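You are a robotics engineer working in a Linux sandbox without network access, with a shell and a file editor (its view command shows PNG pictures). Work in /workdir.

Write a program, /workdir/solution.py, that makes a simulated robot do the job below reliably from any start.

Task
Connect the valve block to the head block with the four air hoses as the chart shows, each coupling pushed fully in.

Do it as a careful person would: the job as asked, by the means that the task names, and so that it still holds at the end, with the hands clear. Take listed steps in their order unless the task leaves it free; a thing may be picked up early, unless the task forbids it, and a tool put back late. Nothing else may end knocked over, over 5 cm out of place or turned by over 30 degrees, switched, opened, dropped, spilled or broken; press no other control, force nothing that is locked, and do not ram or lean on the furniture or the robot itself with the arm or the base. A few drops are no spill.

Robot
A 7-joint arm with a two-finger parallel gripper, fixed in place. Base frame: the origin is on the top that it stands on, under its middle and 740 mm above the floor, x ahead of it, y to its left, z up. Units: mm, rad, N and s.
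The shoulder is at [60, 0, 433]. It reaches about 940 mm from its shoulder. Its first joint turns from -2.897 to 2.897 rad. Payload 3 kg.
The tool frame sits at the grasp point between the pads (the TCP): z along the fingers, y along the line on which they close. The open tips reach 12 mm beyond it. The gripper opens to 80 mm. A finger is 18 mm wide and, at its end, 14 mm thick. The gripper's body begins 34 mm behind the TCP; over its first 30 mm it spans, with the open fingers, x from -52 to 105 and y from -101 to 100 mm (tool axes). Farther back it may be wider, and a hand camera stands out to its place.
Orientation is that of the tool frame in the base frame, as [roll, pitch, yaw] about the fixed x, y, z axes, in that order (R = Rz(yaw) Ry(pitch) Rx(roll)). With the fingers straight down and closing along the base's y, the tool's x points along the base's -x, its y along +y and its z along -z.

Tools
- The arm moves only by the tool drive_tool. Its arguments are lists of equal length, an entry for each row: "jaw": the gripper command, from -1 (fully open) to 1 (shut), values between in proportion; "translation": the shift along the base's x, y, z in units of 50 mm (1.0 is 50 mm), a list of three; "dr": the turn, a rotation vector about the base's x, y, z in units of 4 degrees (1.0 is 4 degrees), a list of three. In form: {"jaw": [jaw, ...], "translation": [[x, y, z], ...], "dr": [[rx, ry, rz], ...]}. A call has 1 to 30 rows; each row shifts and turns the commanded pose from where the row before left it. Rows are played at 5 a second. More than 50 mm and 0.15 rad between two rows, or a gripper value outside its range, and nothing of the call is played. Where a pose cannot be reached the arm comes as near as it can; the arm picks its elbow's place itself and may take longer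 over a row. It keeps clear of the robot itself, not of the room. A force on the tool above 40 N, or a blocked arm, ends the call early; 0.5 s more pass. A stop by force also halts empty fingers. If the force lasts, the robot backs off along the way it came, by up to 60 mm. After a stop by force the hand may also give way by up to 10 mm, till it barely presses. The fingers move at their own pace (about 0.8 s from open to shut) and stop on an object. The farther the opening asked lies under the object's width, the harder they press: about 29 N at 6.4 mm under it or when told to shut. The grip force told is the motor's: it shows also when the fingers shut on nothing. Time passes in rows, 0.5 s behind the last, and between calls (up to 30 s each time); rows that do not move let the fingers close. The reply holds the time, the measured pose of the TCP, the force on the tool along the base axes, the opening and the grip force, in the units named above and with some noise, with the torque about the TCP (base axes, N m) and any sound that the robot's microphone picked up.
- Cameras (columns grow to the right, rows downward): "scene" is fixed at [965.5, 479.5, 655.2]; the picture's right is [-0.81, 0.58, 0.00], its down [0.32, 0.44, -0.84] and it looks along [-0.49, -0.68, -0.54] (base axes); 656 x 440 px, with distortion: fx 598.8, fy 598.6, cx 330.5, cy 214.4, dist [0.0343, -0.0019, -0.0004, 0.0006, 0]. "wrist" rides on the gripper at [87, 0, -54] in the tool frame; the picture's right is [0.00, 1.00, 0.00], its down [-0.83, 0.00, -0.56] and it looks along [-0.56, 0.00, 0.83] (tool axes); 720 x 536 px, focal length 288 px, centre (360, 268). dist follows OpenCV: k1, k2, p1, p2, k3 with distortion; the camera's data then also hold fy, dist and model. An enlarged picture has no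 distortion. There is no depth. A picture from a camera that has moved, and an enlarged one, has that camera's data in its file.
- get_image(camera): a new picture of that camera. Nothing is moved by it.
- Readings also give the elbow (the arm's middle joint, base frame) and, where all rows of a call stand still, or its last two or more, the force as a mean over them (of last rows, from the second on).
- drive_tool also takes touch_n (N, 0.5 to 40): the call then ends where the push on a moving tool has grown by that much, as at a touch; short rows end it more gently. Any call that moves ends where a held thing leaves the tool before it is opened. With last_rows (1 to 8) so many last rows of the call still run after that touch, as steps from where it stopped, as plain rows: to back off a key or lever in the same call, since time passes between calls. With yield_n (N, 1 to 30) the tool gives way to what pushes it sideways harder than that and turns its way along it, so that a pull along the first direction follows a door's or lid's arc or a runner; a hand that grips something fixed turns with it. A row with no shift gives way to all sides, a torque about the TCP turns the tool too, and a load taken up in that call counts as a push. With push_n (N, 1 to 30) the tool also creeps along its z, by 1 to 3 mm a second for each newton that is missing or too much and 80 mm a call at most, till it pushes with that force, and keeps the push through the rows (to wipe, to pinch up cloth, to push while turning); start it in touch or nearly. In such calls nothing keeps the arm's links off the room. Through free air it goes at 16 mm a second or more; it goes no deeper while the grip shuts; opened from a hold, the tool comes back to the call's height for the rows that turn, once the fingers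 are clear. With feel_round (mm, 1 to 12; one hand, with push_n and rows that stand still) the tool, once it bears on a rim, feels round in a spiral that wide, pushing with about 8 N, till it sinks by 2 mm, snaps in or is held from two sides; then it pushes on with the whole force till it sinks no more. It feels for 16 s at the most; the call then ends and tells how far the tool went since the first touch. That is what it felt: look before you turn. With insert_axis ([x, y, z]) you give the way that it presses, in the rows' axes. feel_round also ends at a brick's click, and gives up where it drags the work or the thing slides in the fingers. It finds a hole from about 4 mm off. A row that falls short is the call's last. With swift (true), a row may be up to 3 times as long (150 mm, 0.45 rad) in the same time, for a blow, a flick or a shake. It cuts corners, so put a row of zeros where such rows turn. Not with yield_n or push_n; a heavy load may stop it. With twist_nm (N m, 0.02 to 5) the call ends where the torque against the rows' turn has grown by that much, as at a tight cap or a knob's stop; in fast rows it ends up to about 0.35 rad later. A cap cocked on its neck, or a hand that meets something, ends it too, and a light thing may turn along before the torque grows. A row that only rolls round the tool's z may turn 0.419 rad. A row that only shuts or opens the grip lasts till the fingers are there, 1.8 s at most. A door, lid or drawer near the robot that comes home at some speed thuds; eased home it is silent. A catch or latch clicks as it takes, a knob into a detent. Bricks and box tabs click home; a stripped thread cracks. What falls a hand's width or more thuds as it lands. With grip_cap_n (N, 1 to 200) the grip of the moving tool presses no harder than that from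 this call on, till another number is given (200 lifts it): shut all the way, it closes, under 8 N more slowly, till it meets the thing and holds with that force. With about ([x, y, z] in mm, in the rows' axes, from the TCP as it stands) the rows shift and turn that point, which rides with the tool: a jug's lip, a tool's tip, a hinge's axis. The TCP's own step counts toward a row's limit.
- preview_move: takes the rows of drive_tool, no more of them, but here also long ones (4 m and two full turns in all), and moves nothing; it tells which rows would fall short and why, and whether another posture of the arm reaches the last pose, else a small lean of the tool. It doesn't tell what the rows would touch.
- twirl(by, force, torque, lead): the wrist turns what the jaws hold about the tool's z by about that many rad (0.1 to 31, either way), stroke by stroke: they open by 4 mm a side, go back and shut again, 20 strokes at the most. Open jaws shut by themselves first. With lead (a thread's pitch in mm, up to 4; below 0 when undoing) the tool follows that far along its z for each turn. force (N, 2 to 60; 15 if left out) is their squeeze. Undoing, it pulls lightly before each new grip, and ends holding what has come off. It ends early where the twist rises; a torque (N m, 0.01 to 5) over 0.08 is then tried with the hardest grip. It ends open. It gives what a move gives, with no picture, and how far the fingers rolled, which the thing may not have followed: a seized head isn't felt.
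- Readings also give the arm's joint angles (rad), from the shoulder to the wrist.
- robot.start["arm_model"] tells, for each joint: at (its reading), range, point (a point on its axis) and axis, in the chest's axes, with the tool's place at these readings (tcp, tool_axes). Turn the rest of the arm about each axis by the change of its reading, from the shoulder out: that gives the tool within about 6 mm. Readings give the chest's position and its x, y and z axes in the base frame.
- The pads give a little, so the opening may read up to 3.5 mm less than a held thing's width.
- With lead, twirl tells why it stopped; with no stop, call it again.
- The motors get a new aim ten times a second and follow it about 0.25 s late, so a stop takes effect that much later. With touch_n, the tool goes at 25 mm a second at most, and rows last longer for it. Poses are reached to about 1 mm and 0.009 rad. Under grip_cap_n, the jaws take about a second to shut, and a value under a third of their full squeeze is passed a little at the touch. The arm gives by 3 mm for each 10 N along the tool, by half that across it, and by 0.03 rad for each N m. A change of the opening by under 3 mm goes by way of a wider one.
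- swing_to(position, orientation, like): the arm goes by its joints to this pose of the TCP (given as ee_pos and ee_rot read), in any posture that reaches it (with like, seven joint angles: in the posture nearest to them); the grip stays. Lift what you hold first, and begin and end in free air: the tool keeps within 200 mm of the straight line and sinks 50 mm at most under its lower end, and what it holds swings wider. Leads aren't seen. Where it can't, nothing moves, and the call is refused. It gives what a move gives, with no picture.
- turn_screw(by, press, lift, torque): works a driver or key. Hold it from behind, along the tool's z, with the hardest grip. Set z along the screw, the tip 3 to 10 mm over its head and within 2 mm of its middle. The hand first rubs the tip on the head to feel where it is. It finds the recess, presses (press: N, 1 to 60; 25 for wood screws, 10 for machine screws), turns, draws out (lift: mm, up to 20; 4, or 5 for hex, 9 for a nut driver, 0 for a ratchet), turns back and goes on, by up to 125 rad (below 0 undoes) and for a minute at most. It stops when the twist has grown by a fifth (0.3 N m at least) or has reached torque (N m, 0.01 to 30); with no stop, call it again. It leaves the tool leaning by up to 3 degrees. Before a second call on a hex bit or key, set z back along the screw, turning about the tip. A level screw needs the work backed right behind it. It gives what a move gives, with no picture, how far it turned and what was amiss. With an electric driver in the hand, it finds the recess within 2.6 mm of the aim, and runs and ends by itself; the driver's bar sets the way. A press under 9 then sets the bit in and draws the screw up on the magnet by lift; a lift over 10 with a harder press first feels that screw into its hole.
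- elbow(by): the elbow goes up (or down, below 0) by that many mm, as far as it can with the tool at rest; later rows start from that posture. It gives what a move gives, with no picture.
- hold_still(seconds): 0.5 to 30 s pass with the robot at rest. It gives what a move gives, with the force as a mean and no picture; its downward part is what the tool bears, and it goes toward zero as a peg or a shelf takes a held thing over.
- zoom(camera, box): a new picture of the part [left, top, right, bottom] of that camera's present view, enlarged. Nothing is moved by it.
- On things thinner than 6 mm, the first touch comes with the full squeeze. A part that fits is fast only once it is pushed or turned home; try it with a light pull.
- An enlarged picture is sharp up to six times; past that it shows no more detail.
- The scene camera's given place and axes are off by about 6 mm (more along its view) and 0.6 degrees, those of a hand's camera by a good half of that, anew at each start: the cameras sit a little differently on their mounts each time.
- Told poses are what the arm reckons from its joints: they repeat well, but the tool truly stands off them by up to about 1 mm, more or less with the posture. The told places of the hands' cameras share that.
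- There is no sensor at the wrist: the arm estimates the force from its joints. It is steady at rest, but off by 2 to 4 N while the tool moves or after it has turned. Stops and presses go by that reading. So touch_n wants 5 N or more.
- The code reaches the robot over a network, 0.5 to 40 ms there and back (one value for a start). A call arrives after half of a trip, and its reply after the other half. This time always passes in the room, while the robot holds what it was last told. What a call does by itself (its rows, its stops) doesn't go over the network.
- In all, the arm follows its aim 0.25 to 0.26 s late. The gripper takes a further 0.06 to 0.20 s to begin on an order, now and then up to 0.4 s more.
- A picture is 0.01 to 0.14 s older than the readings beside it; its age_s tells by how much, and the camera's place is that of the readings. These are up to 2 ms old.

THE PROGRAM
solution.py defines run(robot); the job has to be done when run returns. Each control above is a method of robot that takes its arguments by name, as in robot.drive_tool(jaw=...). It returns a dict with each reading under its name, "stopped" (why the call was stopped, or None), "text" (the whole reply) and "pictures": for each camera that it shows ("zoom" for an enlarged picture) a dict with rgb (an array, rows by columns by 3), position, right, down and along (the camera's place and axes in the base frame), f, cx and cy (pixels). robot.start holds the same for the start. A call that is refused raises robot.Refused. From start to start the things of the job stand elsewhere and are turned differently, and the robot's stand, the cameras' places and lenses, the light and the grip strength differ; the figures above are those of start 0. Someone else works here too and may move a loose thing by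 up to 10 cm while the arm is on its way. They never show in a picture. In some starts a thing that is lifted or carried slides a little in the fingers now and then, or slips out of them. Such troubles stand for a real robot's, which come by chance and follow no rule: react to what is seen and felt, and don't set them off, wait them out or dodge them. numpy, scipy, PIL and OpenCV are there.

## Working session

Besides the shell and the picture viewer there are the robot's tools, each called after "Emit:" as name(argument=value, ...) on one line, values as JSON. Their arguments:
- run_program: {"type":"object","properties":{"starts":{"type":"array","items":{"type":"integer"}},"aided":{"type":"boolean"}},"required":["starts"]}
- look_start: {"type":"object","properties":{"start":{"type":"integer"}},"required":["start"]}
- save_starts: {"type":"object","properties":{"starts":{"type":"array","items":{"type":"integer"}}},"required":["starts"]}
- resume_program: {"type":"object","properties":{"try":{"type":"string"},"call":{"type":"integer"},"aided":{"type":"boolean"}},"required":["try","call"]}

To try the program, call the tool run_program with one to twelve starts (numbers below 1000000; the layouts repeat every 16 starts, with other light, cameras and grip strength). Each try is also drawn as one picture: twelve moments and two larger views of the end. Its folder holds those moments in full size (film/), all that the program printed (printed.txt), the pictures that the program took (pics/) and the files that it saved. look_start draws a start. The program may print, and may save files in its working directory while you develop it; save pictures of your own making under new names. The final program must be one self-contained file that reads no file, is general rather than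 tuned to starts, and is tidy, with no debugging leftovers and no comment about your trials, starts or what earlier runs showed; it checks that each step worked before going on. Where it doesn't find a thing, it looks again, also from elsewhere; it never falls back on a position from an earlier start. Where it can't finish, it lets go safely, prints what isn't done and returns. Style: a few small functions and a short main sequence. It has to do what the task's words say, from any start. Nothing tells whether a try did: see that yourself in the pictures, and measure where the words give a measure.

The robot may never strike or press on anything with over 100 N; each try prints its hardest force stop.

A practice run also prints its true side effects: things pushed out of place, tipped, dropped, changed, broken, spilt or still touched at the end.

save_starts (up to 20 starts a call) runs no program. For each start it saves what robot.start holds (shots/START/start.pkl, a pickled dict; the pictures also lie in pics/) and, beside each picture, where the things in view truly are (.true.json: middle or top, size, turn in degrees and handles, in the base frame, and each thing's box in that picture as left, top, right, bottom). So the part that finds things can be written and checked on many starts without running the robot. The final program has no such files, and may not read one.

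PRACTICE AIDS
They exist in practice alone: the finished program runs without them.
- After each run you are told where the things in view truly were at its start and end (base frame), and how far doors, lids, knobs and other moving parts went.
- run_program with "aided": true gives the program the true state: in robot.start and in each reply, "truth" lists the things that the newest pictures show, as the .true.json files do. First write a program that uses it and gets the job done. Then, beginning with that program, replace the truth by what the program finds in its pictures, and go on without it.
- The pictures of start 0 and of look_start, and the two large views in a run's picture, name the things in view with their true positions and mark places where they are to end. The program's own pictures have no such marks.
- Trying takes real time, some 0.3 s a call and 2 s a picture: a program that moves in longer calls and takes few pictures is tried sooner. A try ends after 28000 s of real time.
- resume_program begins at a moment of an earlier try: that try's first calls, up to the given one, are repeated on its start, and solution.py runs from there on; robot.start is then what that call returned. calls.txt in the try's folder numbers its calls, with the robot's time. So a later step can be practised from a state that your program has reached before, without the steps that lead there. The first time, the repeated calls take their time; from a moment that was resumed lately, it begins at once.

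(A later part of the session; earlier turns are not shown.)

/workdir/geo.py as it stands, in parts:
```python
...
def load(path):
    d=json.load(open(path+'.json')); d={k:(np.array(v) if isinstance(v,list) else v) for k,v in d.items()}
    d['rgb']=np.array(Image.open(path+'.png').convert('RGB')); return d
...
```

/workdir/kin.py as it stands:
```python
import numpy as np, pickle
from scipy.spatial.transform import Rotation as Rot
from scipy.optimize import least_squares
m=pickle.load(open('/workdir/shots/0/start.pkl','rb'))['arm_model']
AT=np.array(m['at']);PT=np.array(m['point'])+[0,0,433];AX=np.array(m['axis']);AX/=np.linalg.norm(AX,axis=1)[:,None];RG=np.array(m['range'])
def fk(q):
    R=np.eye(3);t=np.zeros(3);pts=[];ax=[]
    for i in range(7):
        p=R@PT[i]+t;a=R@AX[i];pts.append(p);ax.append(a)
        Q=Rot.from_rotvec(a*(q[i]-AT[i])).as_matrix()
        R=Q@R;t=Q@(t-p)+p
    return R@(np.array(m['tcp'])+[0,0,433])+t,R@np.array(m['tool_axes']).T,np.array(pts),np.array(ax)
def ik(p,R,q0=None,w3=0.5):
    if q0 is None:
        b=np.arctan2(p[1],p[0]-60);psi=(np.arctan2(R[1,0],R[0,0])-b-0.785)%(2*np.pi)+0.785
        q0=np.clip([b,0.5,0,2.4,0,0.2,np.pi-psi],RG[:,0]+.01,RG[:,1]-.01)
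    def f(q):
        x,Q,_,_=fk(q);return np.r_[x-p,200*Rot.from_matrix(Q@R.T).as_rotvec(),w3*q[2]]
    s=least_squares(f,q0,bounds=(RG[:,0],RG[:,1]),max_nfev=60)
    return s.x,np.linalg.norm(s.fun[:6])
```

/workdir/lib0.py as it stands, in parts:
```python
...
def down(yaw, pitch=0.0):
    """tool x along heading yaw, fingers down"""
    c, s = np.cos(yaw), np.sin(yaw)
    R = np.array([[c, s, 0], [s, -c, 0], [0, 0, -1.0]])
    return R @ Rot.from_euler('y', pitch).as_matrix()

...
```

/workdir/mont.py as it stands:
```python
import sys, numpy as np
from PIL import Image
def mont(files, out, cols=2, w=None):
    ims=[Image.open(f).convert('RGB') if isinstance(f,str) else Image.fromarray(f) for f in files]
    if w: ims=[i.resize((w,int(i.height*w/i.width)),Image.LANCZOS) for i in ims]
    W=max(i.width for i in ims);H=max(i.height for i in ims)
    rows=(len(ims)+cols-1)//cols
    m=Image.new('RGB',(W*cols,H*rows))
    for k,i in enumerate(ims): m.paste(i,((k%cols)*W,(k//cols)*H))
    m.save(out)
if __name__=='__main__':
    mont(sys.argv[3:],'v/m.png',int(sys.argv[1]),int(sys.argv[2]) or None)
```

Emit:
run_program(starts=[0], aided=true)

```text
start 0: the program ran to its end; ended at 47 s after 47 calls; force stops 0; side effects: none; picture: runs/004_start0/film.png
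truly, at the start (base frame, mm): red hose middle [468.0, -189.0, 4.0]; red coupling middle [736.0, -179.0, 8.0], turned 92.0 degrees; red coupling middle [199.0, -196.0, 8.0], turned 92.0 degrees; blue hose middle [540.0, -284.0, 4.0]; blue coupling middle [774.0, -296.0, 8.0], turned 87.0 degrees; blue coupling middle [307.0, -269.0, 8.0], turned 87.0 degrees; yellow hose middle [435.0, -147.0, 4.0]; yellow coupling middle [684.0, -139.0, 8.0], turned 92.0 degrees; yellow coupling middle [186.0, -155.0, 8.0], turned 92.0 degrees; green hose middle [418.0, -231.0, 4.0]; green coupling middle [632.0, -229.0, 8.0], turned 90.0 degrees; green coupling middle [204.0, -229.0, 8.0], turned 90.0 degrees
truly, at the end (base frame, mm): red hose middle [461.0, -71.0, 19.0]; red coupling middle [686.0, 66.0, 10.0], turned -55.0 degrees; red coupling middle [240.0, -208.0, 8.0], turned -70.0 degrees; blue hose middle [540.0, -284.0, 4.0]; blue coupling middle [774.0, -296.0, 8.0], turned 87.0 degrees; blue coupling middle [307.0, -269.0, 8.0], turned 87.0 degrees; yellow hose middle [435.0, -147.0, 4.0]; yellow coupling middle [684.0, -139.0, 8.0], turned 92.0 degrees; yellow coupling middle [186.0, -155.0, 8.0], turned 92.0 degrees; green hose middle [418.0, -231.0, 4.0]; green coupling middle [632.0, -229.0, 8.0], turned 90.0 degrees; green coupling middle [204.0, -229.0, 8.0], turned 90.0 degrees; hose chart middle [377.0, -429.0, 133.0], turned -174.0 degrees
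 F [-3.7, 26.2, 2.0] T [0.1, -0.35, 0.12] w 14.7 29.0 None q [-0.059, 0.845, -0.002, 2.019, 0.045, 0.279, -1.686]
t 37.3 want [621.5 -34.6  26.9] got [621.5, -36.0, 26.9] [3.14, 0.01, -1.562] F [-3.0, 23.1, 1.8] T [0.15, -0.31, 0.18] w 14.7 29.5 None q [-0.058, 0.845, -0.003, 2.021, 0.045, 0.279, -1.684]
t 38.6 want [621.5 -34.5  26.9] got [621.6, -36.0, 26.9] [3.14, 0.009, -1.562] F [-2.8, 20.2, 2.1] T [0.14, -0.38, 0.14] w 14.7 28.6 None q [-0.058, 0.845, -0.003, 2.021, 0.045, 0.278, -1.682]
t 39.9 want [621.6 -34.5  26.9] got [621.6, -36.0, 26.9] [-3.141, 0.009, -1.562] F [-1.4, 17.4, 1.5] T [0.16, -0.24, 0.11] w 14.7 29.1 None q [-0.056, 0.845, -0.005, 2.021, 0.045, 0.278, -1.681]
t 41.2 want [621.6 -36.   26.9] got [621.8, -35.7, 27.0] [-3.141, 0.009, -1.562] F [-0.1, -2.0, 0.8] T [0.34, -0.2, 0.04] w 31.7 0.0 None q [-0.056, 0.845, -0.003, 2.021, 0.042, 0.278, -1.681]
t 42.5 want [621.8 -35.7 107. ] got [621.3, -45.0, 107.1] [3.137, 0.002, -1.571] F [-3.5, 1.2, 2.1] T [-0.08, -0.48, 0.02] w 31.7 0.1 None q [-0.065, 0.635, -0.014, 2.117, 0.023, 0.394, -1.669]
[([686.0, 66.0, 10.0], -55.0, 98)]
t 45.8 want [238. -30. 120.] got [269.1, -31.2, 119.0] [3.137, -0.005, -1.567] F [-0.7, 0.1, 3.5] T [0.05, -0.21, 0.21] w 31.7 0.1 None q [-1.004, 0.625, 1.037, 3.033, 1.19, -0.581, -2.759]
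t 46.5 want [238. -30.  27.] got [268.3, -31.9, 109.1] [3.129, 0.0, -1.567] F [-2.0, -0.9, 2.6] T [0.22, -0.31, 0.04] w 31.7 0.0 None q [-0.948, 0.637, 0.955, 3.032, 1.11, -0.576, -2.704]
time: 46.5
ee_pos: [268.3, -31.9, 109.1]
ee_rot: [3.129, 0.0, -1.567]
force: [-2.0, -0.9, 2.6]
wrist_torque: [0.22, -0.31, 0.04]
grip_width: 31.7
grip_force: 0.0
joint angles: [-0.948, 0.637, 0.955, 3.032, 1.11, -0.576, -2.704]
elbow: [247.0, -145.0, 658.9]
out of reach, approached as far as the arm can: row 1 (row 1: joint 4, 6 at its end (1 is at the shoulder); short by 23.0 mm and 0.017 rad)
joints allow a turn about the tool's z of: [4.712, -0.873]
chest position: [-0.1, 0.1, 433.0]
chest axes: [[1.0, 0.0, 0.0], [0.0, 1.0, 0.0], [0.0, 0.0, 1.0]]
{'stopped': None, 'text': "would fall short: row 2 (row 2: the arm would meet the robot's body; short by 174.0 mm and 1.169 rad; no clear posture reaches the last pose from here)", 'would fall short': "row 2 (row 2: the arm would meet the robot's body; short by 174.0 mm and 1.169 rad; no clear posture reaches the last pose from here)", 'pictures': {}}
{'stopped': None, 'text': 'every row is in reach', 'every row is in reach': '', 'pictures': {}}
```

```bash
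cd /workdir; R=$(ls -d runs/* | tail -1); echo $R; grep -v '^chest\|^elbow\|^joint ang\|^ee_\|^grip_\|^wrist_t\|^time\|^force' $R/printed.txt | cut -c1-400 | sed 's/None q.*//' ; ls $R/pics/*.png | xargs -n1 basename | tr '\n' ' '
```

```text
runs/004_start0
t 2.9 want [ 600. -100.  200.] got [600.3, -99.3, 200.1] [3.14, -0.001, -1.566] F [0.8, -0.1, -2.3] T [0.05, 0.24, 0.0] w 80.0 0.0 
t 6.2 want [ 731. -179.   60.] got [731.1, -179.0, 59.4] [-3.14, -0.003, 0.031] F [2.1, 0.6, -2.9] T [0.08, 0.35, -0.04] w 44.0 0.1 
t 7.1 want [ 731.1 -179.    59.4] got [731.0, -178.9, 59.5] [-3.14, -0.004, 0.03] F [1.8, 0.3, -2.6] T [0.12, 0.35, -0.06] w 44.0 0.0 
t 8.0 want [ 731.  -178.9   59.5] got [731.0, -178.9, 59.5] [-3.14, -0.004, 0.03] F [1.7, 0.3, -2.4] T [0.13, 0.31, -0.05] w 44.0 0.0 
t 8.9 want [ 731.  -178.9   59.5] got [731.0, -178.9, 59.5] [-3.14, -0.004, 0.03] F [1.5, 0.5, -2.2] T [0.09, 0.33, 0.01] w 44.0 0.2 
t 9.8 want [ 731.5 -178.9   59.5] got [731.0, -178.9, 59.5] [-3.14, -0.004, 0.03] F [1.4, 0.8, -2.2] T [0.02, 0.33, 0.0] w 44.0 0.0 
t 10.7 want [ 731.5 -178.9   59.5] got [731.9, -179.2, 59.4] [-3.14, -0.004, 0.03] F [1.7, 1.0, -2.5] T [-0.02, 0.39, -0.09] w 44.0 0.0 
t 11.6 want [ 732.4 -179.2   59.4] got [732.4, -178.3, 59.3] [-3.14, -0.004, 0.03] F [1.5, 0.8, -2.5] T [-0.04, 0.4, -0.27] w 44.0 0.1 
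t 12.5 want [ 731. -179.   60.] got [731.3, -180.2, 60.5] [-3.141, 0.009, 0.03] F [2.5, 0.1, -3.3] T [0.06, 0.51, -0.11] w 44.0 0.0 
t 15.4 want [ 731. -179.    8.] got [731.3, -178.4, 12.6] [3.141, -0.002, 0.039] F [-1.5, 1.0, 2.5] T [-0.02, -0.18, 0.01] w 43.8 0.1 stopped in row 6: the force on the tool changed by as much as was asked; the commanded pose now lies on the row's line, as far along as the tool got q [-0.449, 1.161, 0.222, 1.393, -0.349, 0.625, -3.253]
joints allow a turn about the tool's z of: [5.934, -0.524]
stopped in row 6: the force on the tool changed by as much as was asked; the commanded pose now lies on the row's line, as far along as the tool got
t 16.5 want [ 731.3 -178.4   14.1] got [730.9, -178.5, 13.8] [-3.14, -0.002, 0.039] F [-0.1, 1.7, 0.5] T [-0.17, -0.07, 0.05] w 44.0 0.0 
t 17.6 want [ 730.9 -178.5   13.8] got [730.9, -178.5, 13.6] [-3.14, -0.002, 0.039] F [-0.1, 2.1, 0.1] T [-0.25, -0.14, 0.04] w 14.7 28.7 
mean force: [0.01, 1.94, 0.25]
joints allow a turn about the tool's z of: [5.934, -0.524]
t 18.9 want [ 730.9 -178.5   93.6] got [731.1, -178.6, 94.3] [-3.14, -0.004, 0.039] F [-0.4, 0.2, 1.2] T [0.0, -0.2, -0.01] w 14.7 28.6 
[([737.0, -178.0, 89.0], 92.0, 90), ([212.0, -197.0, 8.0], 92.0, 90)]
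t 22.4 want [621.8 -20.   90. ] got [622.3, -20.0, 89.3] [3.142, 0.002, -1.572] F [-0.6, 0.7, 1.8] T [-0.09, -0.22, -0.02] w 14.7 29.1 
t 24.1 want [621.8 -30.   27. ] got [621.4, -30.0, 26.8] [3.141, 0.002, -1.574] F [-0.3, 0.7, 1.5] T [-0.02, -0.18, 0.05] w 14.7 29.3 
[([621.0, -35.0, 21.0], 0.0, 90)]
t 25.6 want [621.4 -33.   26.8] got [621.4, -32.8, 26.9] [3.141, 0.002, -1.573] F [0.0, 0.2, 0.4] T [0.0, -0.04, 0.07] w 14.7 28.4 
t 27.1 want [621.4 -35.8  26.9] got [621.4, -34.0, 26.8] [3.141, 0.003, -1.571] F [-0.6, 5.3, -0.1] T [-0.03, -0.13, 0.01] w 14.7 28.6 
t 28.6 want [621.4 -37.   26.8] got [621.4, -34.1, 26.8] [3.14, 0.006, -1.569] F [-2.4, 10.2, 0.5] T [0.08, -0.19, 0.02] w 14.7 28.9 
t 30.1 want [621.4 -37.1  26.8] got [621.5, -34.2, 26.9] [3.14, 0.007, -1.567] F [-3.6, 15.3, 1.3] T [0.09, -0.18, -0.04] w 14.7 29.6 
t 31.6 want [621.5 -37.2  26.9] got [621.4, -34.3, 27.0] [3.14, 0.009, -1.562] F [-2.2, 20.9, 0.6] T [0.11, -0.22, 0.08] w 14.7 28.9 
t 33.1 want [621.4 -37.3  27. ] got [621.5, -34.4, 27.1] [3.14, 0.011, -1.56] F [-3.0, 25.9, 1.1] T [0.2, -0.16, 0.02] w 14.7 29.1 
t 34.6 want [621.5 -37.4  27.1] got [621.4, -36.1, 26.9] [3.14, 0.012, -1.558] F [-3.4, 30.2, 1.1] T [0.13, -0.32, 0.13] w 14.7 28.4 
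[([621.0, -39.0, 22.0], 1.0, 90)]
t 36.0 want [621.4 -34.6  26.9] got [621.5, -36.1, 26.9] [3.14, 0.01, -1.56] F [-3.7, 26.2, 2.0] T [0.1, -0.35, 0.12] w 14.7 29.0 
t 37.3 want [621.5 -34.6  26.9] got [621.5, -36.0, 26.9] [3.14, 0.01, -1.562] F [-3.0, 23.1, 1.8] T [0.15, -0.31, 0.18] w 14.7 29.5 
t 38.6 want [621.5 -34.5  26.9] got [621.6, -36.0, 26.9] [3.14, 0.009, -1.562] F [-2.8, 20.2, 2.1] T [0.14, -0.38, 0.14] w 14.7 28.6 
t 39.9 want [621.6 -34.5  26.9] got [621.6, -36.0, 26.9] [-3.141, 0.009, -1.562] F [-1.4, 17.4, 1.5] T [0.16, -0.24, 0.11] w 14.7 29.1 
t 41.2 want [621.6 -36.   26.9] got [621.8, -35.7, 27.0] [-3.141, 0.009, -1.562] F [-0.1, -2.0, 0.8] T [0.34, -0.2, 0.04] w 31.7 0.0 
t 42.5 want [621.8 -35.7 107. ] got [621.3, -45.0, 107.1] [3.137, 0.002, -1.571] F [-3.5, 1.2, 2.1] T [-0.08, -0.48, 0.02] w 31.7 0.1 
[([686.0, 66.0, 10.0], -55.0, 98)]
t 45.8 want [238. -30. 120.] got [269.1, -31.2, 119.0] [3.137, -0.005, -1.567] F [-0.7, 0.1, 3.5] T [0.05, -0.21, 0.21] w 31.7 0.1 
t 46.5 want [238. -30.  27.] got [268.3, -31.9, 109.1] [3.129, 0.0, -1.567] F [-2.0, -0.9, 2.6] T [0.22, -0.31, 0.04] w 31.7 0.0 
out of reach, approached as far as the arm can: row 1 (row 1: joint 4, 6 at its end (1 is at the shoulder); short by 23.0 mm and 0.017 rad)
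joints allow a turn about the tool's z of: [4.712, -0.873]
{'stopped': None, 'text': "would fall short: row 2 (row 2: the arm would meet the robot's body; short by 174.0 mm and 1.169 rad; no clear posture reaches the last pose from here)", 'would fall short': "row 2 (row 2: the arm would meet the robot's body; short by 174.0 mm and 1.169 rad; no clear posture reaches the last pose from here)", 'pictures': {}}
{'stopped': None, 'text': 'every row is in reach', 'every row is in reach': '', 'pictures': {}}
000_scene.png 000_wrist.png 012_wrist.png 013_zoom.png 016_wrist.png 019_zoom.png 021_zoom.png 023_scene.png 025_zoom.png 026_zoom.png 031_zoom.png 035_zoom.png 038_zoom.png 039_wrist.png 047_zoom.png 048_scene.png 051_scene.png 
```

```bash
cd /workdir; P=runs/004_start0/pics; python3 mont.py 3 520 $P/013_zoom.png $P/019_zoom.png $P/025_zoom.png $P/023_scene.png $P/026_zoom.png $P/038_zoom.png $P/039_wrist.png $P/048_scene.png $P/051_scene.png
```

```text
(no output)
```

View /workdir/v/m.png

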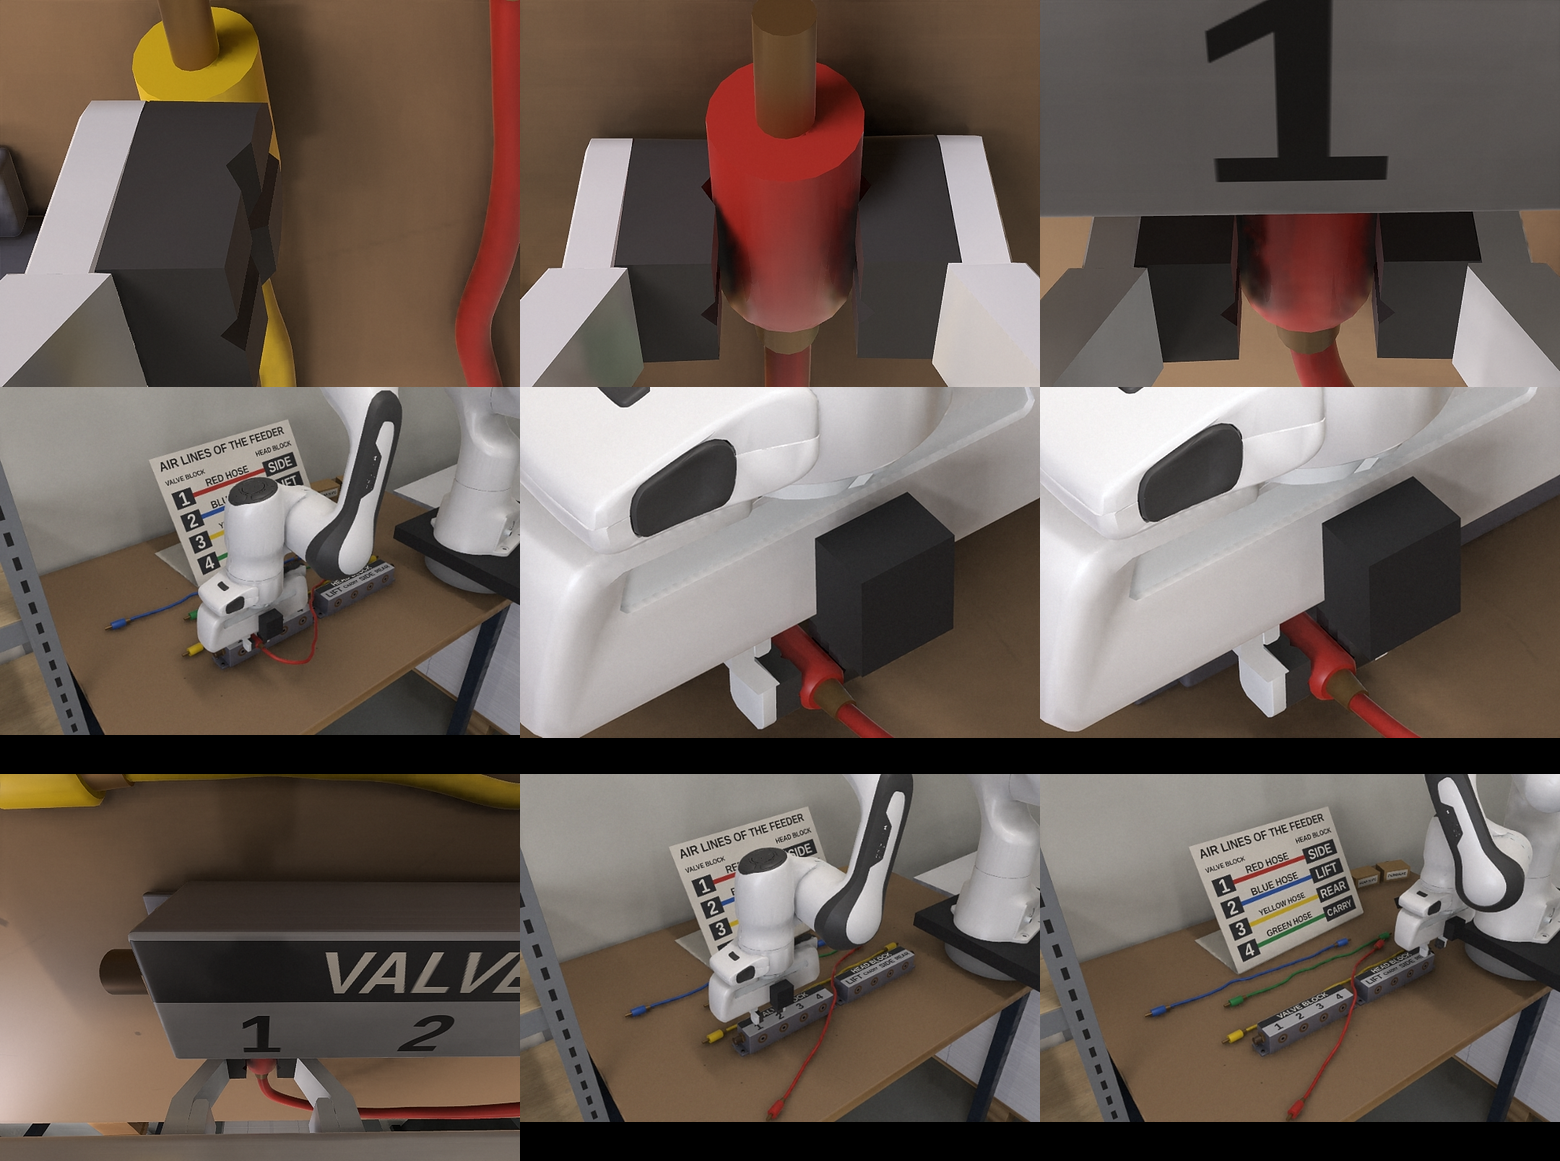

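```bash
cd /workdir; cat > t_blocks.py <<'EOF'
import numpy as np, cv2, pickle, time
from mont import mont
def project(pic, pts):
    d = np.asarray(pts, float) - pic['position']
    z = np.maximum(d @ pic['along'], 1e-3)
    x, y = d @ pic['right'] / z, d @ pic['down'] / z
    if 'dist' in pic:
        r2 = np.minimum(x * x + y * y, 2); k = 1 + pic['dist'][0] * r2 + pic['dist'][1] * r2 * r2
        x, y = x * k, y * k
    return np.stack([pic['cx'] + pic['f'] * x, pic['cy'] + pic.get('fy', pic['f']) * y], -1)
def sample(pic, pts):
    uv = project(pic, pts).astype(np.float32)
    return cv2.remap(pic['rgb'], uv[..., 0], uv[..., 1], cv2.INTER_LINEAR)
def grid(c, ang, nx, ny, s):
    a = np.array([np.cos(ang), np.sin(ang), 0]); b = np.array([-a[1], a[0], 0])
    return np.asarray(c, float) + (np.arange(nx) - (nx - 1) / 2)[None, :, None] * s * a + (np.arange(ny) - (ny - 1) / 2)[:, None, None] * s * b
def find(pic):
    s = 4
    t = grid([0, 0, 0], 0, 121, 19, s); u, v = np.abs(t[..., 0]), t[..., 1]
    on = (np.abs(u - 120) < 100) & (np.abs(v) < 22)
    T = np.where(on, np.where(v > -6, 1, 0.0), 0.15).astype(np.float32)
    best = (0,)
    for ang in np.radians(np.arange(-180, 180, 2)):
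        g = grid([400, 0, 44], ang, 300, 300, s)
        im = sample(pic, g).min(2).astype(np.float32)
        r = cv2.matchTemplate(im, T, cv2.TM_CCOEFF_NORMED)
        _, m, _, l = cv2.minMaxLoc(r)
        if m > best[0]: best = (m, g[l[1] + 9, l[0] + 60], ang)
    return best
if __name__ == '__main__':
    ims = []
    for i in range(16):
        pic = pickle.load(open(f'shots/{i}/start.pkl', 'rb'))['pictures']['scene']
        t0 = time.time(); m, c, ang = find(pic)
        a = np.array([np.cos(ang), np.sin(ang), 0]); b = np.array([-a[1], a[0], 0])
        print(i, round(m, 2), c.round(), round(np.degrees(ang)), 'REAR', (c - 192 * a + 22 * b).round(), round(time.time() - t0, 1))
        ims.append(sample(pic, grid(c, ang, 520, 140, 1))[::-1])
    mont(ims, 'v/m.png', 2)
EOF
python3 t_blocks.py
```

```text
0 0.71 [418. -78.  44.] -180 REAR [ 610. -100.   44.] 1.5
1 0.8 [420. 228.  44.] -164 REAR [610. 260.  44.] 1.4
2 0.84 [478. -62.  44.] -180 REAR [670. -84.  44.] 1.4
3 0.68 [308. 403.  44.] -136 REAR [461. 521.  44.] 1.4
4 0.71 [462. -34.  44.] -180 REAR [654. -56.  44.] 1.4
5 0.74 [462.  18.  44.] -180 REAR [654.  -4.  44.] 1.5
6 0.83 [482. -62.  44.] -180 REAR [674. -84.  44.] 1.5
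7 0.82 [486. -10.  44.] -180 REAR [678. -32.  44.] 1.6
8 0.71 [474. -62.  44.] -180 REAR [666. -84.  44.] 1.5
9 0.73 [351. 255.  44.] -136 REAR [504. 373.  44.] 1.6
10 0.82 [470. -78.  44.] -180 REAR [ 662. -100.   44.] 1.7
11 0.78 [474. -86.  44.] -180 REAR [ 666. -108.   44.] 1.6
12 0.81 [474. -22.  44.] -180 REAR [666. -44.  44.] 1.6
13 0.75 [386. -82.  44.] -180 REAR [ 578. -104.   44.] 1.6
14 0.73 [470. -82.  44.] -180 REAR [ 662. -104.   44.] 1.6
15 0.74 [345. 256.  44.] -136 REAR [498. 373.  44.] 1.7
```

View /workdir/v/m.png

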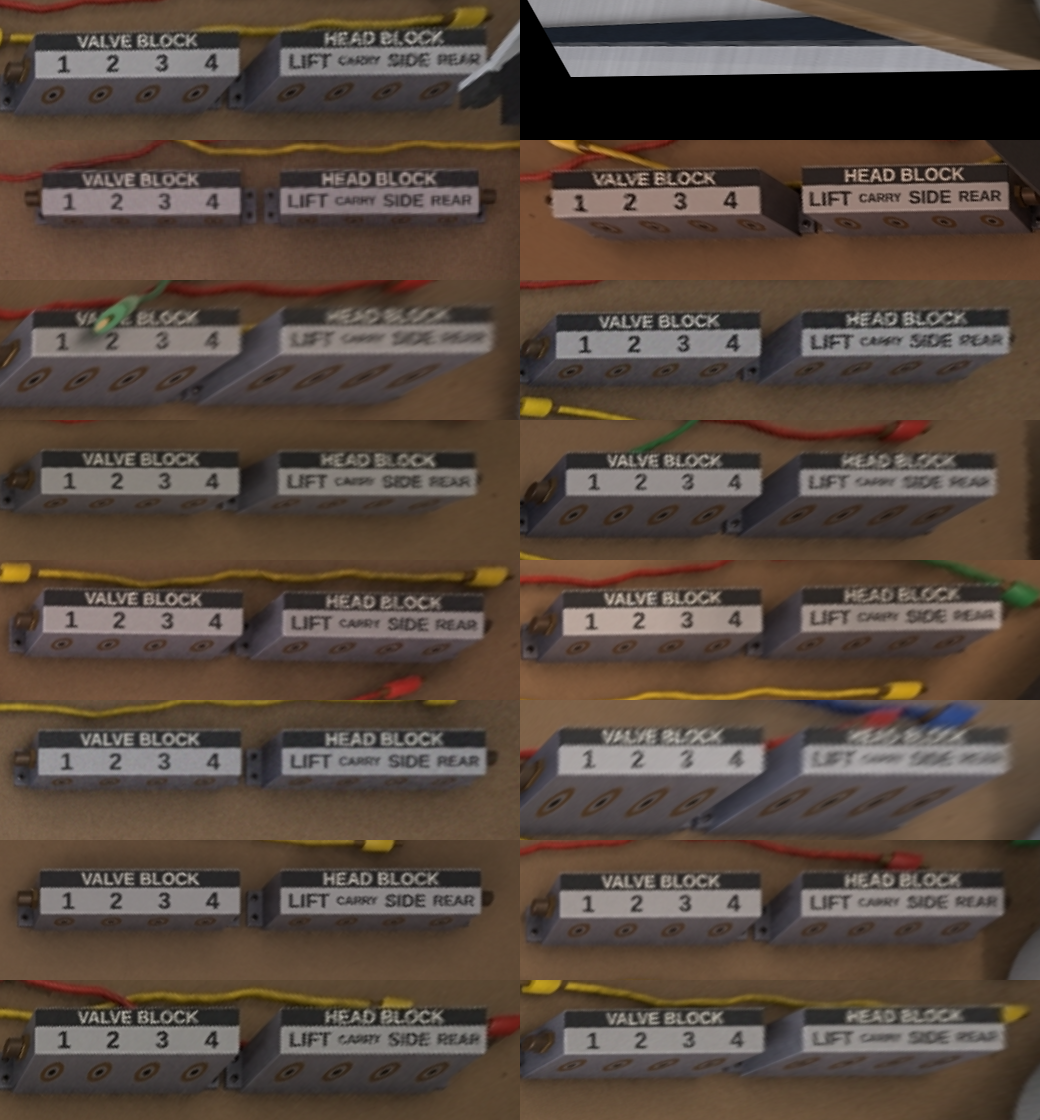

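```bash
cd /workdir; cat > t_blocks2.py <<'EOF'
from t_blocks import *
def find(pic):
    s = 4
    t = grid([0, 0, 0], 0, 119, 11, s); u, v = np.abs(np.abs(t[..., 0]) - 120), t[..., 1]
    T = np.where(u < 100, np.where(v > -6, 1, 0.4 * (u < 60)), 0.15).astype(np.float32)
    best = (0,)
    hp = lambda a: a - cv2.blur(a, (41, 1), borderType=cv2.BORDER_REFLECT)
    for ang in np.radians(np.arange(-180, 180, 2)):
        g = grid([400, 0, 44], ang, 300, 300, s)
        im = sample(pic, g).min(2).astype(np.float32)
        r = np.minimum(cv2.matchTemplate(im, T, cv2.TM_CCOEFF_NORMED), cv2.matchTemplate(hp(im), hp(T), cv2.TM_CCOEFF_NORMED))
        _, m, _, l = cv2.minMaxLoc(r)
        if m > best[0]: best = (m, g[l[1] + 5, l[0] + 59], ang)
    return best
for i in range(20):
  for cam in ('scene','wrist'):
    pic = pickle.load(open(f'shots/{i}/start.pkl', 'rb'))['pictures'][cam]
    m, c, ang = find(pic)
    print(i, cam, round(m, 2), c.round(), round(np.degrees(ang)), end='   ')
  print()
EOF
python3 t_blocks2.py; python3 -c "
from kin import *
from lib0 import down
for z in (15,60,120):
  for r in (140,170,200,230,260,290,320):
    out=[]
    for tilt in (-35,-30,-25,-20,-15,-10,0):
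        R=Rot.from_euler('y',-tilt,degrees=True).as_matrix()@down(np.pi)
        q,e=ik(np.array([60+r,0,z]),R,w3=1000); out.append(f'{e:3.0f} {q[3]:.2f} {q[5]:5.2f}')
    print(z,r,' | '.join(out))
"
```

```text
0 scene 0.53 [ 91. -82.  44.] 80   0 wrist 0.41 [533. 130.  44.] -34   
1 scene 0.55 [228.  14.  44.] 30   1 wrist 0.47 [576.  81.  44.] -144   
2 scene 0.77 [478. -62.  44.] -180   2 wrist 0.46 [503. 147.  44.] -54   
3 scene 0.47 [195. 111.  44.] -46   3 wrist 0.44 [463. -48.  44.] -66   
4 scene 0.53 [226.  25.  44.] 34   4 wrist 0.51 [566. 143.  44.] -144   
5 scene 0.56 [  74. -103.   44.] -92   5 wrist 0.47 [474.   6.  44.] 0   
6 scene 0.7 [482. -78.  44.] 0   6 wrist 0.48 [ 299. -133.   44.] -42   
7 scene 0.71 [486. -26.  44.] 0   7 wrist 0.48 [1000. -108.   44.] 58   
8 scene 0.61 [471. -77.  44.] -2   8 wrist 0.47 [718. -74.  44.] -180   
9 scene 0.65 [362. 240.  44.] 46   9 wrist 0.52 [351. 255.  44.] -136   
10 scene 0.64 [470. -94.  44.] 0   10 wrist 0.6 [478. -70.  44.] -180   
11 scene 0.62 [ 470. -106.   44.] 0   11 wrist 0.54 [718. -70.  44.] -180   
12 scene 0.66 [474. -22.  44.] -180   12 wrist 0.48 [924. 395.  44.] -86   
13 scene 0.67 [386. -98.  44.] 0   13 wrist 0.52 [461. 131.  44.] -144   
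14 scene 0.53 [ -66. -195.   44.] 82   14 wrist 0.52 [555.  96.  44.] -144   
15 scene 0.62 [356. 238.  44.] 44   15 wrist 0.47 [ 955. -218.   44.] -76   
16 scene 0.54 [654. -98.  44.] 0   16 wrist 0.45 [ 839. -296.   44.] -82   
17 scene 0.58 [478. -94.  44.] 0   17 wrist 0.61 [490. -62.  44.] -180   
18 scene 0.74 [478. -78.  44.] 0   18 wrist 0.55 [482. -58.  44.] -180   
19 scene 0.62 [274. 397.  44.] -134   19 wrist 0.66 [294. 383.  44.] 46   
15 140   0 2.85  0.19 |   0 2.90  0.05 |   0 2.94 -0.10 |   0 2.98 -0.26 |   0 3.00 -0.42 |   2 3.02 -0.58 |  34 3.02 -0.58
15 170   0 2.79  0.28 |   0 2.84  0.14 |   0 2.88 -0.00 |   0 2.92 -0.15 |   0 2.95 -0.31 |   0 2.98 -0.48 |  23 2.99 -0.58
15 200   0 2.72  0.36 |   0 2.77  0.23 |   0 2.82  0.09 |   0 2.86 -0.06 |   0 2.90 -0.21 |   0 2.93 -0.37 |  12 2.95 -0.58
15 230   0 2.64  0.44 |   0 2.70  0.31 |   0 2.75  0.17 |   0 2.79  0.03 |   0 2.83 -0.12 |   0 2.87 -0.27 |   2 2.91 -0.58
15 260   0 2.56  0.51 |   0 2.62  0.38 |   0 2.67  0.25 |   0 2.72  0.11 |   0 2.76 -0.03 |   0 2.80 -0.18 |   0 2.85 -0.49
15 290   0 2.47  0.58 |   0 2.53  0.45 |   0 2.59  0.32 |   0 2.64  0.19 |   0 2.69  0.05 |   0 2.73 -0.10 |   0 2.79 -0.40
15 320   0 2.39  0.65 |   0 2.45  0.52 |   0 2.51  0.39 |   0 2.56  0.26 |   0 2.61  0.12 |   0 2.66 -0.02 |   0 2.72 -0.32
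60 140   0 2.95  0.30 |   0 3.00  0.17 |   3 3.04  0.04 |  13 3.04 -0.06 |  23 3.04 -0.18 |  32 3.04 -0.34 |  45 3.04 -0.58
60 170   0 2.88  0.39 |   0 2.93  0.26 |   0 2.98  0.12 |   0 3.02 -0.03 |   7 3.04 -0.15 |  16 3.04 -0.28 |  29 3.04 -0.58
60 200   0 2.80  0.46 |   0 2.85  0.33 |   0 2.91  0.20 |   0 2.95  0.06 |   0 3.00 -0.09 |   0 3.03 -0.25 |  12 3.04 -0.57
60 230   0 2.72  0.53 |   0 2.77  0.41 |   0 2.83  0.28 |   0 2.88  0.14 |   0 2.93 -0.00 |   0 2.96 -0.16 |   0 3.02 -0.49
60 260   0 2.63  0.60 |   0 2.69  0.47 |   0 2.75  0.35 |   0 2.80  0.21 |   0 2.85  0.07 |   0 2.89 -0.07 |   0 2.96 -0.39
60 290   0 2.54  0.66 |   0 2.61  0.54 |   0 2.66  0.41 |   0 2.72  0.28 |   0 2.77  0.15 |   0 2.82  0.00 |   0 2.89 -0.30
60 320   0 2.45  0.72 |   0 2.52  0.60 |   0 2.58  0.48 |   0 2.63  0.35 |   0 2.69  0.21 |   0 2.74  0.07 |   0 2.81 -0.22
120 140   3 3.04  0.54 |  16 3.04  0.49 |  28 3.04  0.43 |  41 3.04  0.37 |  15 3.04  0.10 |   5 3.04  0.08 |  11 2.98  0.06
120 170   0 2.97  0.58 |   0 3.02  0.47 |  10 3.04  0.40 |  22 3.04  0.34 |  35 3.04  0.27 |   4 3.04  0.07 |   6 2.91  0.03
120 200   0 2.88  0.64 |   0 2.94  0.53 |   0 3.00  0.41 |   3 3.04  0.30 |  16 3.04  0.24 |   4 3.04  0.06 |   0 2.84 -0.00
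120 230   0 2.79  0.69 |   0 2.85  0.58 |   0 2.91  0.47 |   0 2.97  0.34 |   0 3.02  0.21 |   4 3.04  0.07 |   0 2.84 -0.00
120 260   0 2.70  0.74 |   0 2.76  0.63 |   0 2.82  0.52 |   0 2.88  0.40 |   0 2.94  0.27 |   0 2.99  0.13 |   9 3.04 -0.13
120 290   0 2.61  0.80 |   0 2.67  0.68 |   0 2.73  0.57 |   0 2.79  0.45 |   0 2.85  0.32 |   0 2.90  0.19 |   0 2.99 -0.11
120 320   0 2.52  0.85 |   0 2.58  0.73 |   0 2.64  0.62 |   0 2.70  0.50 |   0 2.76  0.37 |   0 2.81  0.24 |   0 2.91 -0.04
```

```bash
cd /workdir; cat > lib1.py <<'EOF'
import numpy as np, pickle, cv2
from scipy.spatial.transform import Rotation as Rot
D = np.radians
UP = np.array([0, 0, 1.0])
def heading(a): return np.array([np.cos(a), np.sin(a), 0.0])
def attitude(yaw, pitch=0.0, roll=0.0):
    return Rot.from_euler('ZXY', [yaw, np.pi + roll, pitch]).as_matrix()

class Arm:
    def __init__(self, robot):
        self.r = robot; self.last = robot.start; self.jaw = -1.0; self.n = 0
        self.aim = self.pos, self.rot
    @property
    def pos(self): return np.array(self.last['ee_pos'], float)
    @property
    def rot(self): return Rot.from_euler('xyz', self.last['ee_rot']).as_matrix()
    @staticmethod
    def split(p, R):
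        lean = Rot.align_vectors(R[:, 2], -UP)[0]
        x = lean.inv().apply(R[:, 0])
        low = np.arctan2(p[1], p[0] - 60) + D(45)
        return np.r_[p, lean.as_rotvec(), low + (np.arctan2(x[1], x[0]) - low) % (2 * np.pi)]
    def rows(self, poses, step, turn):
        out = []
        for (p0, R0), (p1, R1) in zip([self.aim] + poses, poses):
            a, b = self.split(p0, R0), self.split(p1, R1)
            n = int(max(1, np.ceil(np.linalg.norm(b[:3] - a[:3]) / step), np.ceil(np.linalg.norm(b[3:] - a[3:]) / turn)))
            s = np.linspace(a, b, n + 1)
            R = Rot.from_rotvec(s[:, 3:6]) * Rot.from_euler('z', s[:, 6])
            out += list(np.c_[np.diff(s[:, :3], axis=0) / 50, (R[1:] * R[:-1].inv()).as_rotvec(degrees=True) / 4])
        return np.array(out)
    def args(self, c): return dict(jaw=[self.jaw] * len(c), translation=c[:, :3].tolist(), dr=c[:, 3:].tolist())
    def preview(self, poses): return self.r.preview_move(**self.args(self.rows(poses, 200, 0.5)))['text']
    def move(self, p=None, R=None, jaw=None, step=40, turn=0.13, still=0, show=True, **kw):
        p = self.aim[0] if p is None else np.array(p, float)
        R = self.aim[1] if R is None else R
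        if jaw is not None: self.jaw = jaw
        rows = np.vstack([self.rows([(p, R)], step, turn), np.zeros((still, 6))])
        self.aim = p, R
        for i in range(0, len(rows), 30):
            self.last = self.r.drive_tool(**self.args(rows[i:i + 30]), **kw)
            if self.last['stopped'] or 'out of reach' in self.last['text']:
                self.aim = self.pos, self.rot
                break
        if show: self.show(p)
        return self.last
    def show(self, p=None):
        l = self.last
        extra = [x for x in l['text'].split('\n') if not x.startswith(('time', 'ee_', 'force', 'wrist_t', 'grip_', 'joint', 'elbow', 'chest', 'mean force'))]
        print(l['time'], 'want', None if p is None else np.round(p, 1), 'got', l['ee_pos'], 'F', l.get('mean force', l['force']), 'w', l['grip_width'], 'q3', l['joint angles'][2], *extra)
    def snap(self, cam='wrist', box=None):
        r = self.r.get_image(camera=cam) if box is None else self.r.zoom(camera=cam, box=box)
        r['ee'] = self.pos, self.rot
        pickle.dump(r, open(f'snap{self.n:02d}.pkl', 'wb')); self.n += 1
        return r
    def scene_at(self, p, half=80):
        s = self.r.start['pictures']['scene']; d = np.array(p) - s['position']
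        u = s['cx'] + s['f'] * (d @ s['right']) / (d @ s['along']); v = s['cy'] + s['f'] * (d @ s['down']) / (d @ s['along'])
        u = np.clip(u, half, 656 - half); v = np.clip(v, half * .67, 440 - half * .67)
        return self.snap('scene', [int(u - half), int(v - half * .67), int(u + half), int(v + half * .67)])
LAY = {736: (430, -90, 0), 826: (485, -92, 0), 848: (478, -78, 0), 590: (298, 390, 45), 779: (462, -50, 0), 872: (470, 4, 0), 754: (482, -78, 0), 819: (486, -26, 0),
       817: (472, -77, 0), 600: (362, 240, 45), 745: (470, -94, 0), 833: (470, -104, 0), 810: (474, -38, 0), 758: (386, -98, 0), 724: (470, -98, 0), 657: (356, 240, 45)}
def layout(robot):
    xs = [t['centre'][0] for t in robot.start['truth'] if t['name'] == 'red coupling']
    x, y, a = LAY[min(LAY, key=lambda k: abs(k - max(xs)))]
    return np.array([x, y, 0.]), D(a)
EOF
cat lib1.py > solution.py; cat >> solution.py <<'EOF'

def run(robot):
    a = Arm(robot)
    c, th = layout(robot)
    u, n = heading(th), heading(th + D(90))
    a.move([*a.pos[:2], 420])
    a.move([60, 0, 450] + 400 * heading(0.45), attitude(0.35 + D(270), D(30))); a.snap()
    a.move(c + 30 * n + 300 * UP, attitude(th + D(270), D(25))); a.snap()
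    a.move(c + 60 * n + 260 * UP, attitude(th + D(270), D(60))); a.snap()
    a.snap('scene')
    for du, dn, z, yaw, pitch in [(120, 70, 110, 90, 0), (-60, 70, 110, 90, 0), (0, 100, 200, 90, 0), (-30, 120, 110, 160, 0), (140, 120, 110, 200, 0), (50, 130, 110, 270, 50), (50, 120, 110, 360, 0)]:
        a.move(c + du * u + dn * n + z * UP, attitude(th + D(yaw), D(pitch)), still=2); a.snap()
EOF
```

```text
(no output)
```

Emit:
run_program(starts=[0,13,3], aided=true)

```text
start 0: the program ran to its end; ended at 30 s after 22 calls; force stops 0; side effects: none; picture: runs/005_start0/film.png
truly, at the start (base frame, mm): red hose middle [468.0, -189.0, 4.0]; red coupling middle [736.0, -179.0, 8.0], turned 92.0 degrees; red coupling middle [199.0, -196.0, 8.0], turned 92.0 degrees; blue hose middle [540.0, -284.0, 4.0]; blue coupling middle [774.0, -296.0, 8.0], turned 87.0 degrees; blue coupling middle [307.0, -269.0, 8.0], turned 87.0 degrees; yellow hose middle [435.0, -147.0, 4.0]; yellow coupling middle [684.0, -139.0, 8.0], turned 92.0 degrees; yellow coupling middle [186.0, -155.0, 8.0], turned 92.0 degrees; green hose middle [418.0, -231.0, 4.0]; green coupling middle [632.0, -229.0, 8.0], turned 90.0 degrees; green coupling middle [204.0, -229.0, 8.0], turned 90.0 degrees
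truly, at the end (base frame, mm): red hose middle [468.0, -189.0, 4.0]; red coupling middle [736.0, -179.0, 8.0], turned 92.0 degrees; blue hose middle [540.0, -284.0, 4.0]; blue coupling middle [774.0, -296.0, 8.0], turned 87.0 degrees; blue coupling middle [307.0, -269.0, 8.0], turned 87.0 degrees; yellow hose middle [435.0, -147.0, 4.0]; yellow coupling middle [684.0, -139.0, 8.0], turned 92.0 degrees; yellow coupling middle [186.0, -155.0, 8.0], turned 92.0 degrees; green hose middle [418.0, -231.0, 4.0]; green coupling middle [632.0, -229.0, 8.0], turned 90.0 degrees
1.3 want [489.9 189.6 420. ] got [489.2, 189.4, 419.4] F [0.7, -1.8, -3.9] w 80.0 q3 0.009
5.0 want [420.2 174.  450. ] got [419.8, 173.7, 449.8] F [-0.5, 1.9, -3.2] w 80.0 q3 0.056
7.1 want [430. -60. 300.] got [429.3, -60.2, 300.7] F [0.0, -1.3, -2.0] w 80.0 q3 -0.321
8.6 want [430. -30. 260.] got [429.9, -29.9, 260.1] F [-1.7, 2.3, -1.1] w 80.0 q3 -0.063
14.8 want [550. -20. 110.] got [549.0, -20.1, 109.5] F [-1.11, -3.0, -2.94] w 80.0 q3 0.016
16.7 want [370. -20. 110.] got [368.7, -19.6, 109.8] F [-0.86, -1.2, -2.57] w 80.0 q3 -0.003
18.2 want [430.  10. 200.] got [428.9, 10.5, 200.2] F [-1.03, -1.04, -0.25] w 80.0 q3 -0.005
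21.1 want [400.  30. 110.] got [399.0, 30.2, 109.7] F [-0.16, -0.8, -1.56] w 80.0 q3 -0.033
23.2 want [570.  30. 110.] got [568.6, 29.7, 109.8] F [0.81, -0.24, -2.2] w 80.0 q3 0.295
26.6 want [480.  40. 110.] got [478.6, 39.8, 109.3] F [-1.94, 1.11, -4.09] w 80.0 q3 0.11
30.3 want [480.  30. 110.] got [479.0, 30.2, 109.7] F [1.0, 0.06, -1.76] w 80.0 q3 0.431

start 13: the program ran to its end; ended at 31 s after 22 calls; force stops 0; side effects: none; picture: runs/005_start13/film.png
truly, at the start (base frame, mm): red hose middle [490.0, -168.0, 4.0]; red coupling middle [758.0, -160.0, 8.0], turned 94.0 degrees; red coupling middle [223.0, -146.0, 8.0], turned 80.0 degrees; blue hose middle [355.0, -258.0, 4.0]; blue coupling middle [589.0, -265.0, 8.0], turned 88.0 degrees; blue coupling middle [121.0, -249.0, 8.0], turned 88.0 degrees; yellow hose middle [495.0, -18.0, 4.0]; yellow coupling middle [743.0, -30.0, 8.0], turned 87.0 degrees; yellow coupling middle [246.0, -6.0, 8.0], turned 87.0 degrees; green hose middle [304.0, -197.0, 4.0]; green coupling middle [517.0, -218.0, 8.0], turned 84.0 degrees; green coupling middle [91.0, -173.0, 8.0], turned 85.0 degrees; hose chart middle [423.0, -418.0, 133.0], turned -179.0 degrees
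truly, at the end (base frame, mm): red hose middle [490.0, -168.0, 4.0]; red coupling middle [758.0, -160.0, 8.0], turned 94.0 degrees; blue hose middle [355.0, -258.0, 4.0]; blue coupling middle [589.0, -265.0, 8.0], turned 88.0 degrees; yellow hose middle [495.0, -18.0, 4.0]; yellow coupling middle [743.0, -30.0, 8.0], turned 87.0 degrees; yellow coupling middle [246.0, -6.0, 8.0], turned 87.0 degrees; green hose middle [304.0, -197.0, 4.0]; green coupling middle [517.0, -218.0, 8.0], turned 84.0 degrees; green coupling middle [91.0, -173.0, 8.0], turned 85.0 degrees; hose chart middle [423.0, -418.0, 133.0], turned -179.0 degrees
1.3 want [ 424.  -235.8  420. ] got [424.2, -236.0, 420.4] F [-1.6, 0.0, 0.5] w 79.9 q3 -0.038
5.1 want [420.2 174.  450. ] got [420.4, 174.1, 451.0] F [-3.4, -2.8, 3.2] w 79.9 q3 0.541
7.2 want [386. -68. 300.] got [385.7, -68.5, 300.0] F [-2.0, -1.9, 1.4] w 79.9 q3 0.227
8.8 want [386. -38. 260.] got [386.4, -38.4, 260.3] F [-0.8, -2.5, 2.8] w 79.9 q3 0.691
15.0 want [506. -28. 110.] got [505.6, -27.6, 109.2] F [-0.59, 0.2, -1.1] w 79.9 q3 0.309
16.9 want [326. -28. 110.] got [325.7, -27.9, 109.7] F [-0.89, 1.59, -1.61] w 79.9 q3 -0.229
18.6 want [386.   2. 200.] got [385.9, 1.8, 199.4] F [0.08, -0.85, -0.71] w 79.9 q3 0.41
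21.5 want [356.  22. 110.] got [355.6, 22.4, 109.2] F [-1.15, -0.14, -0.42] w 79.9 q3 -0.281
23.7 want [526.  22. 110.] got [525.7, 22.1, 109.6] F [-0.84, 0.59, 0.33] w 79.9 q3 0.422
27.1 want [436.  32. 110.] got [435.0, 32.0, 109.3] F [-1.89, -1.75, 1.05] w 79.9 q3 0.351
30.8 want [436.  22. 110.] got [435.6, 22.4, 109.7] F [-4.35, -1.49, 2.75] w 79.9 q3 0.496

start 3: the program ran to its end; ended at 30 s after 22 calls; force stops 0; side effects: none; picture: runs/005_start3/film.png
truly, at the start (base frame, mm): red hose middle [439.0, 426.0, 4.0]; red coupling middle [590.0, 647.0, 8.0], turned 150.0 degrees; red coupling middle [257.0, 230.0, 8.0], turned 132.0 degrees; blue hose middle [471.0, 328.0, 4.0]; blue coupling middle [619.0, 509.0, 8.0], turned 140.0 degrees; blue coupling middle [321.0, 149.0, 8.0], turned 140.0 degrees; yellow hose middle [328.0, 360.0, 4.0]; yellow coupling middle [525.0, 506.0, 8.0], turned 119.0 degrees; green hose middle [379.0, 273.0, 4.0]; green coupling middle [525.0, 429.0, 8.0], turned 136.0 degrees; green coupling middle [230.0, 120.0, 8.0], turned 136.0 degrees; hose chart middle [589.0, 230.0, 133.0], turned -134.0 degrees
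truly, at the end (base frame, mm): red hose middle [439.0, 426.0, 4.0]; red coupling middle [257.0, 230.0, 8.0], turned 132.0 degrees; blue hose middle [471.0, 328.0, 4.0]; blue coupling middle [321.0, 149.0, 8.0], turned 140.0 degrees; yellow hose middle [328.0, 360.0, 4.0]; yellow coupling middle [175.0, 167.0, 8.0], turned 153.0 degrees; green hose middle [379.0, 273.0, 4.0]; green coupling middle [525.0, 429.0, 8.0], turned 136.0 degrees; green coupling middle [230.0, 120.0, 8.0], turned 136.0 degrees; hose chart middle [589.0, 230.0, 133.0], turned -134.0 degrees
0.9 want [517.6 214.2 420. ] got [517.5, 213.6, 420.0] F [-0.1, -1.5, -0.2] w 80.1 q3 0.009
4.7 want [420.2 174.  450. ] got [420.1, 174.8, 450.7] F [1.8, -6.4, 5.0] w 80.1 q3 0.061
6.9 want [276.8 411.2 300. ] got [276.1, 411.8, 299.6] F [1.3, -6.3, 5.6] w 80.1 q3 0.361
8.5 want [255.6 432.4 260. ] got [256.1, 432.7, 260.5] F [1.7, -8.0, 6.0] w 80.1 q3 0.325
14.6 want [333.4 524.4 110. ] got [333.8, 523.7, 109.3] F [-0.56, -0.65, -1.65] w 80.1 q3 0.026
16.5 want [206.1 397.1 110. ] got [206.7, 396.6, 110.0] F [-1.29, -0.49, -2.15] w 80.1 q3 -0.115
18.1 want [227.3 460.7 200. ] got [227.5, 459.7, 199.4] F [-1.53, -0.49, -1.49] w 80.1 q3 -0.284
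21.0 want [191.9 453.6 110. ] got [193.1, 452.9, 109.4] F [0.72, -3.06, 1.79] w 80.1 q3 0.014
23.1 want [312.1 573.8 110. ] got [312.9, 573.3, 109.5] F [0.11, -3.43, 3.08] w 80.1 q3 0.154
26.5 want [241.4 517.3 110. ] got [242.2, 516.9, 109.3] F [1.36, -7.62, 5.82] w 80.1 q3 0.044
30.2 want [248.5 510.2 110. ] got [249.4, 509.6, 109.2] F [-0.46, -4.66, 5.86] w 80.1 q3 0.51
```

```bash
cd /workdir; cat > snaps.py <<'EOF'
import sys, pickle
from mont import mont
def get(run, i):
    r = pickle.load(open(f'runs/{run}/snap{int(i):02d}.pkl', 'rb')); p = list(r['pictures'].values())[0]; p['ee'] = r.get('ee'); p['truth'] = r.get('truth'); return p
if __name__ == '__main__':
    ims = []
    for a in sys.argv[3:]:
        if 'start' in a: run = a
        else: ims.append(get(run, a)['rgb'])
    mont(ims, 'v/m.png', int(sys.argv[1]), int(sys.argv[2]) or None)
EOF
python3 snaps.py 3 520 005_start13 0 1 2 4 7 9 005_start3 0 1 10
```

```text
(no output)
```

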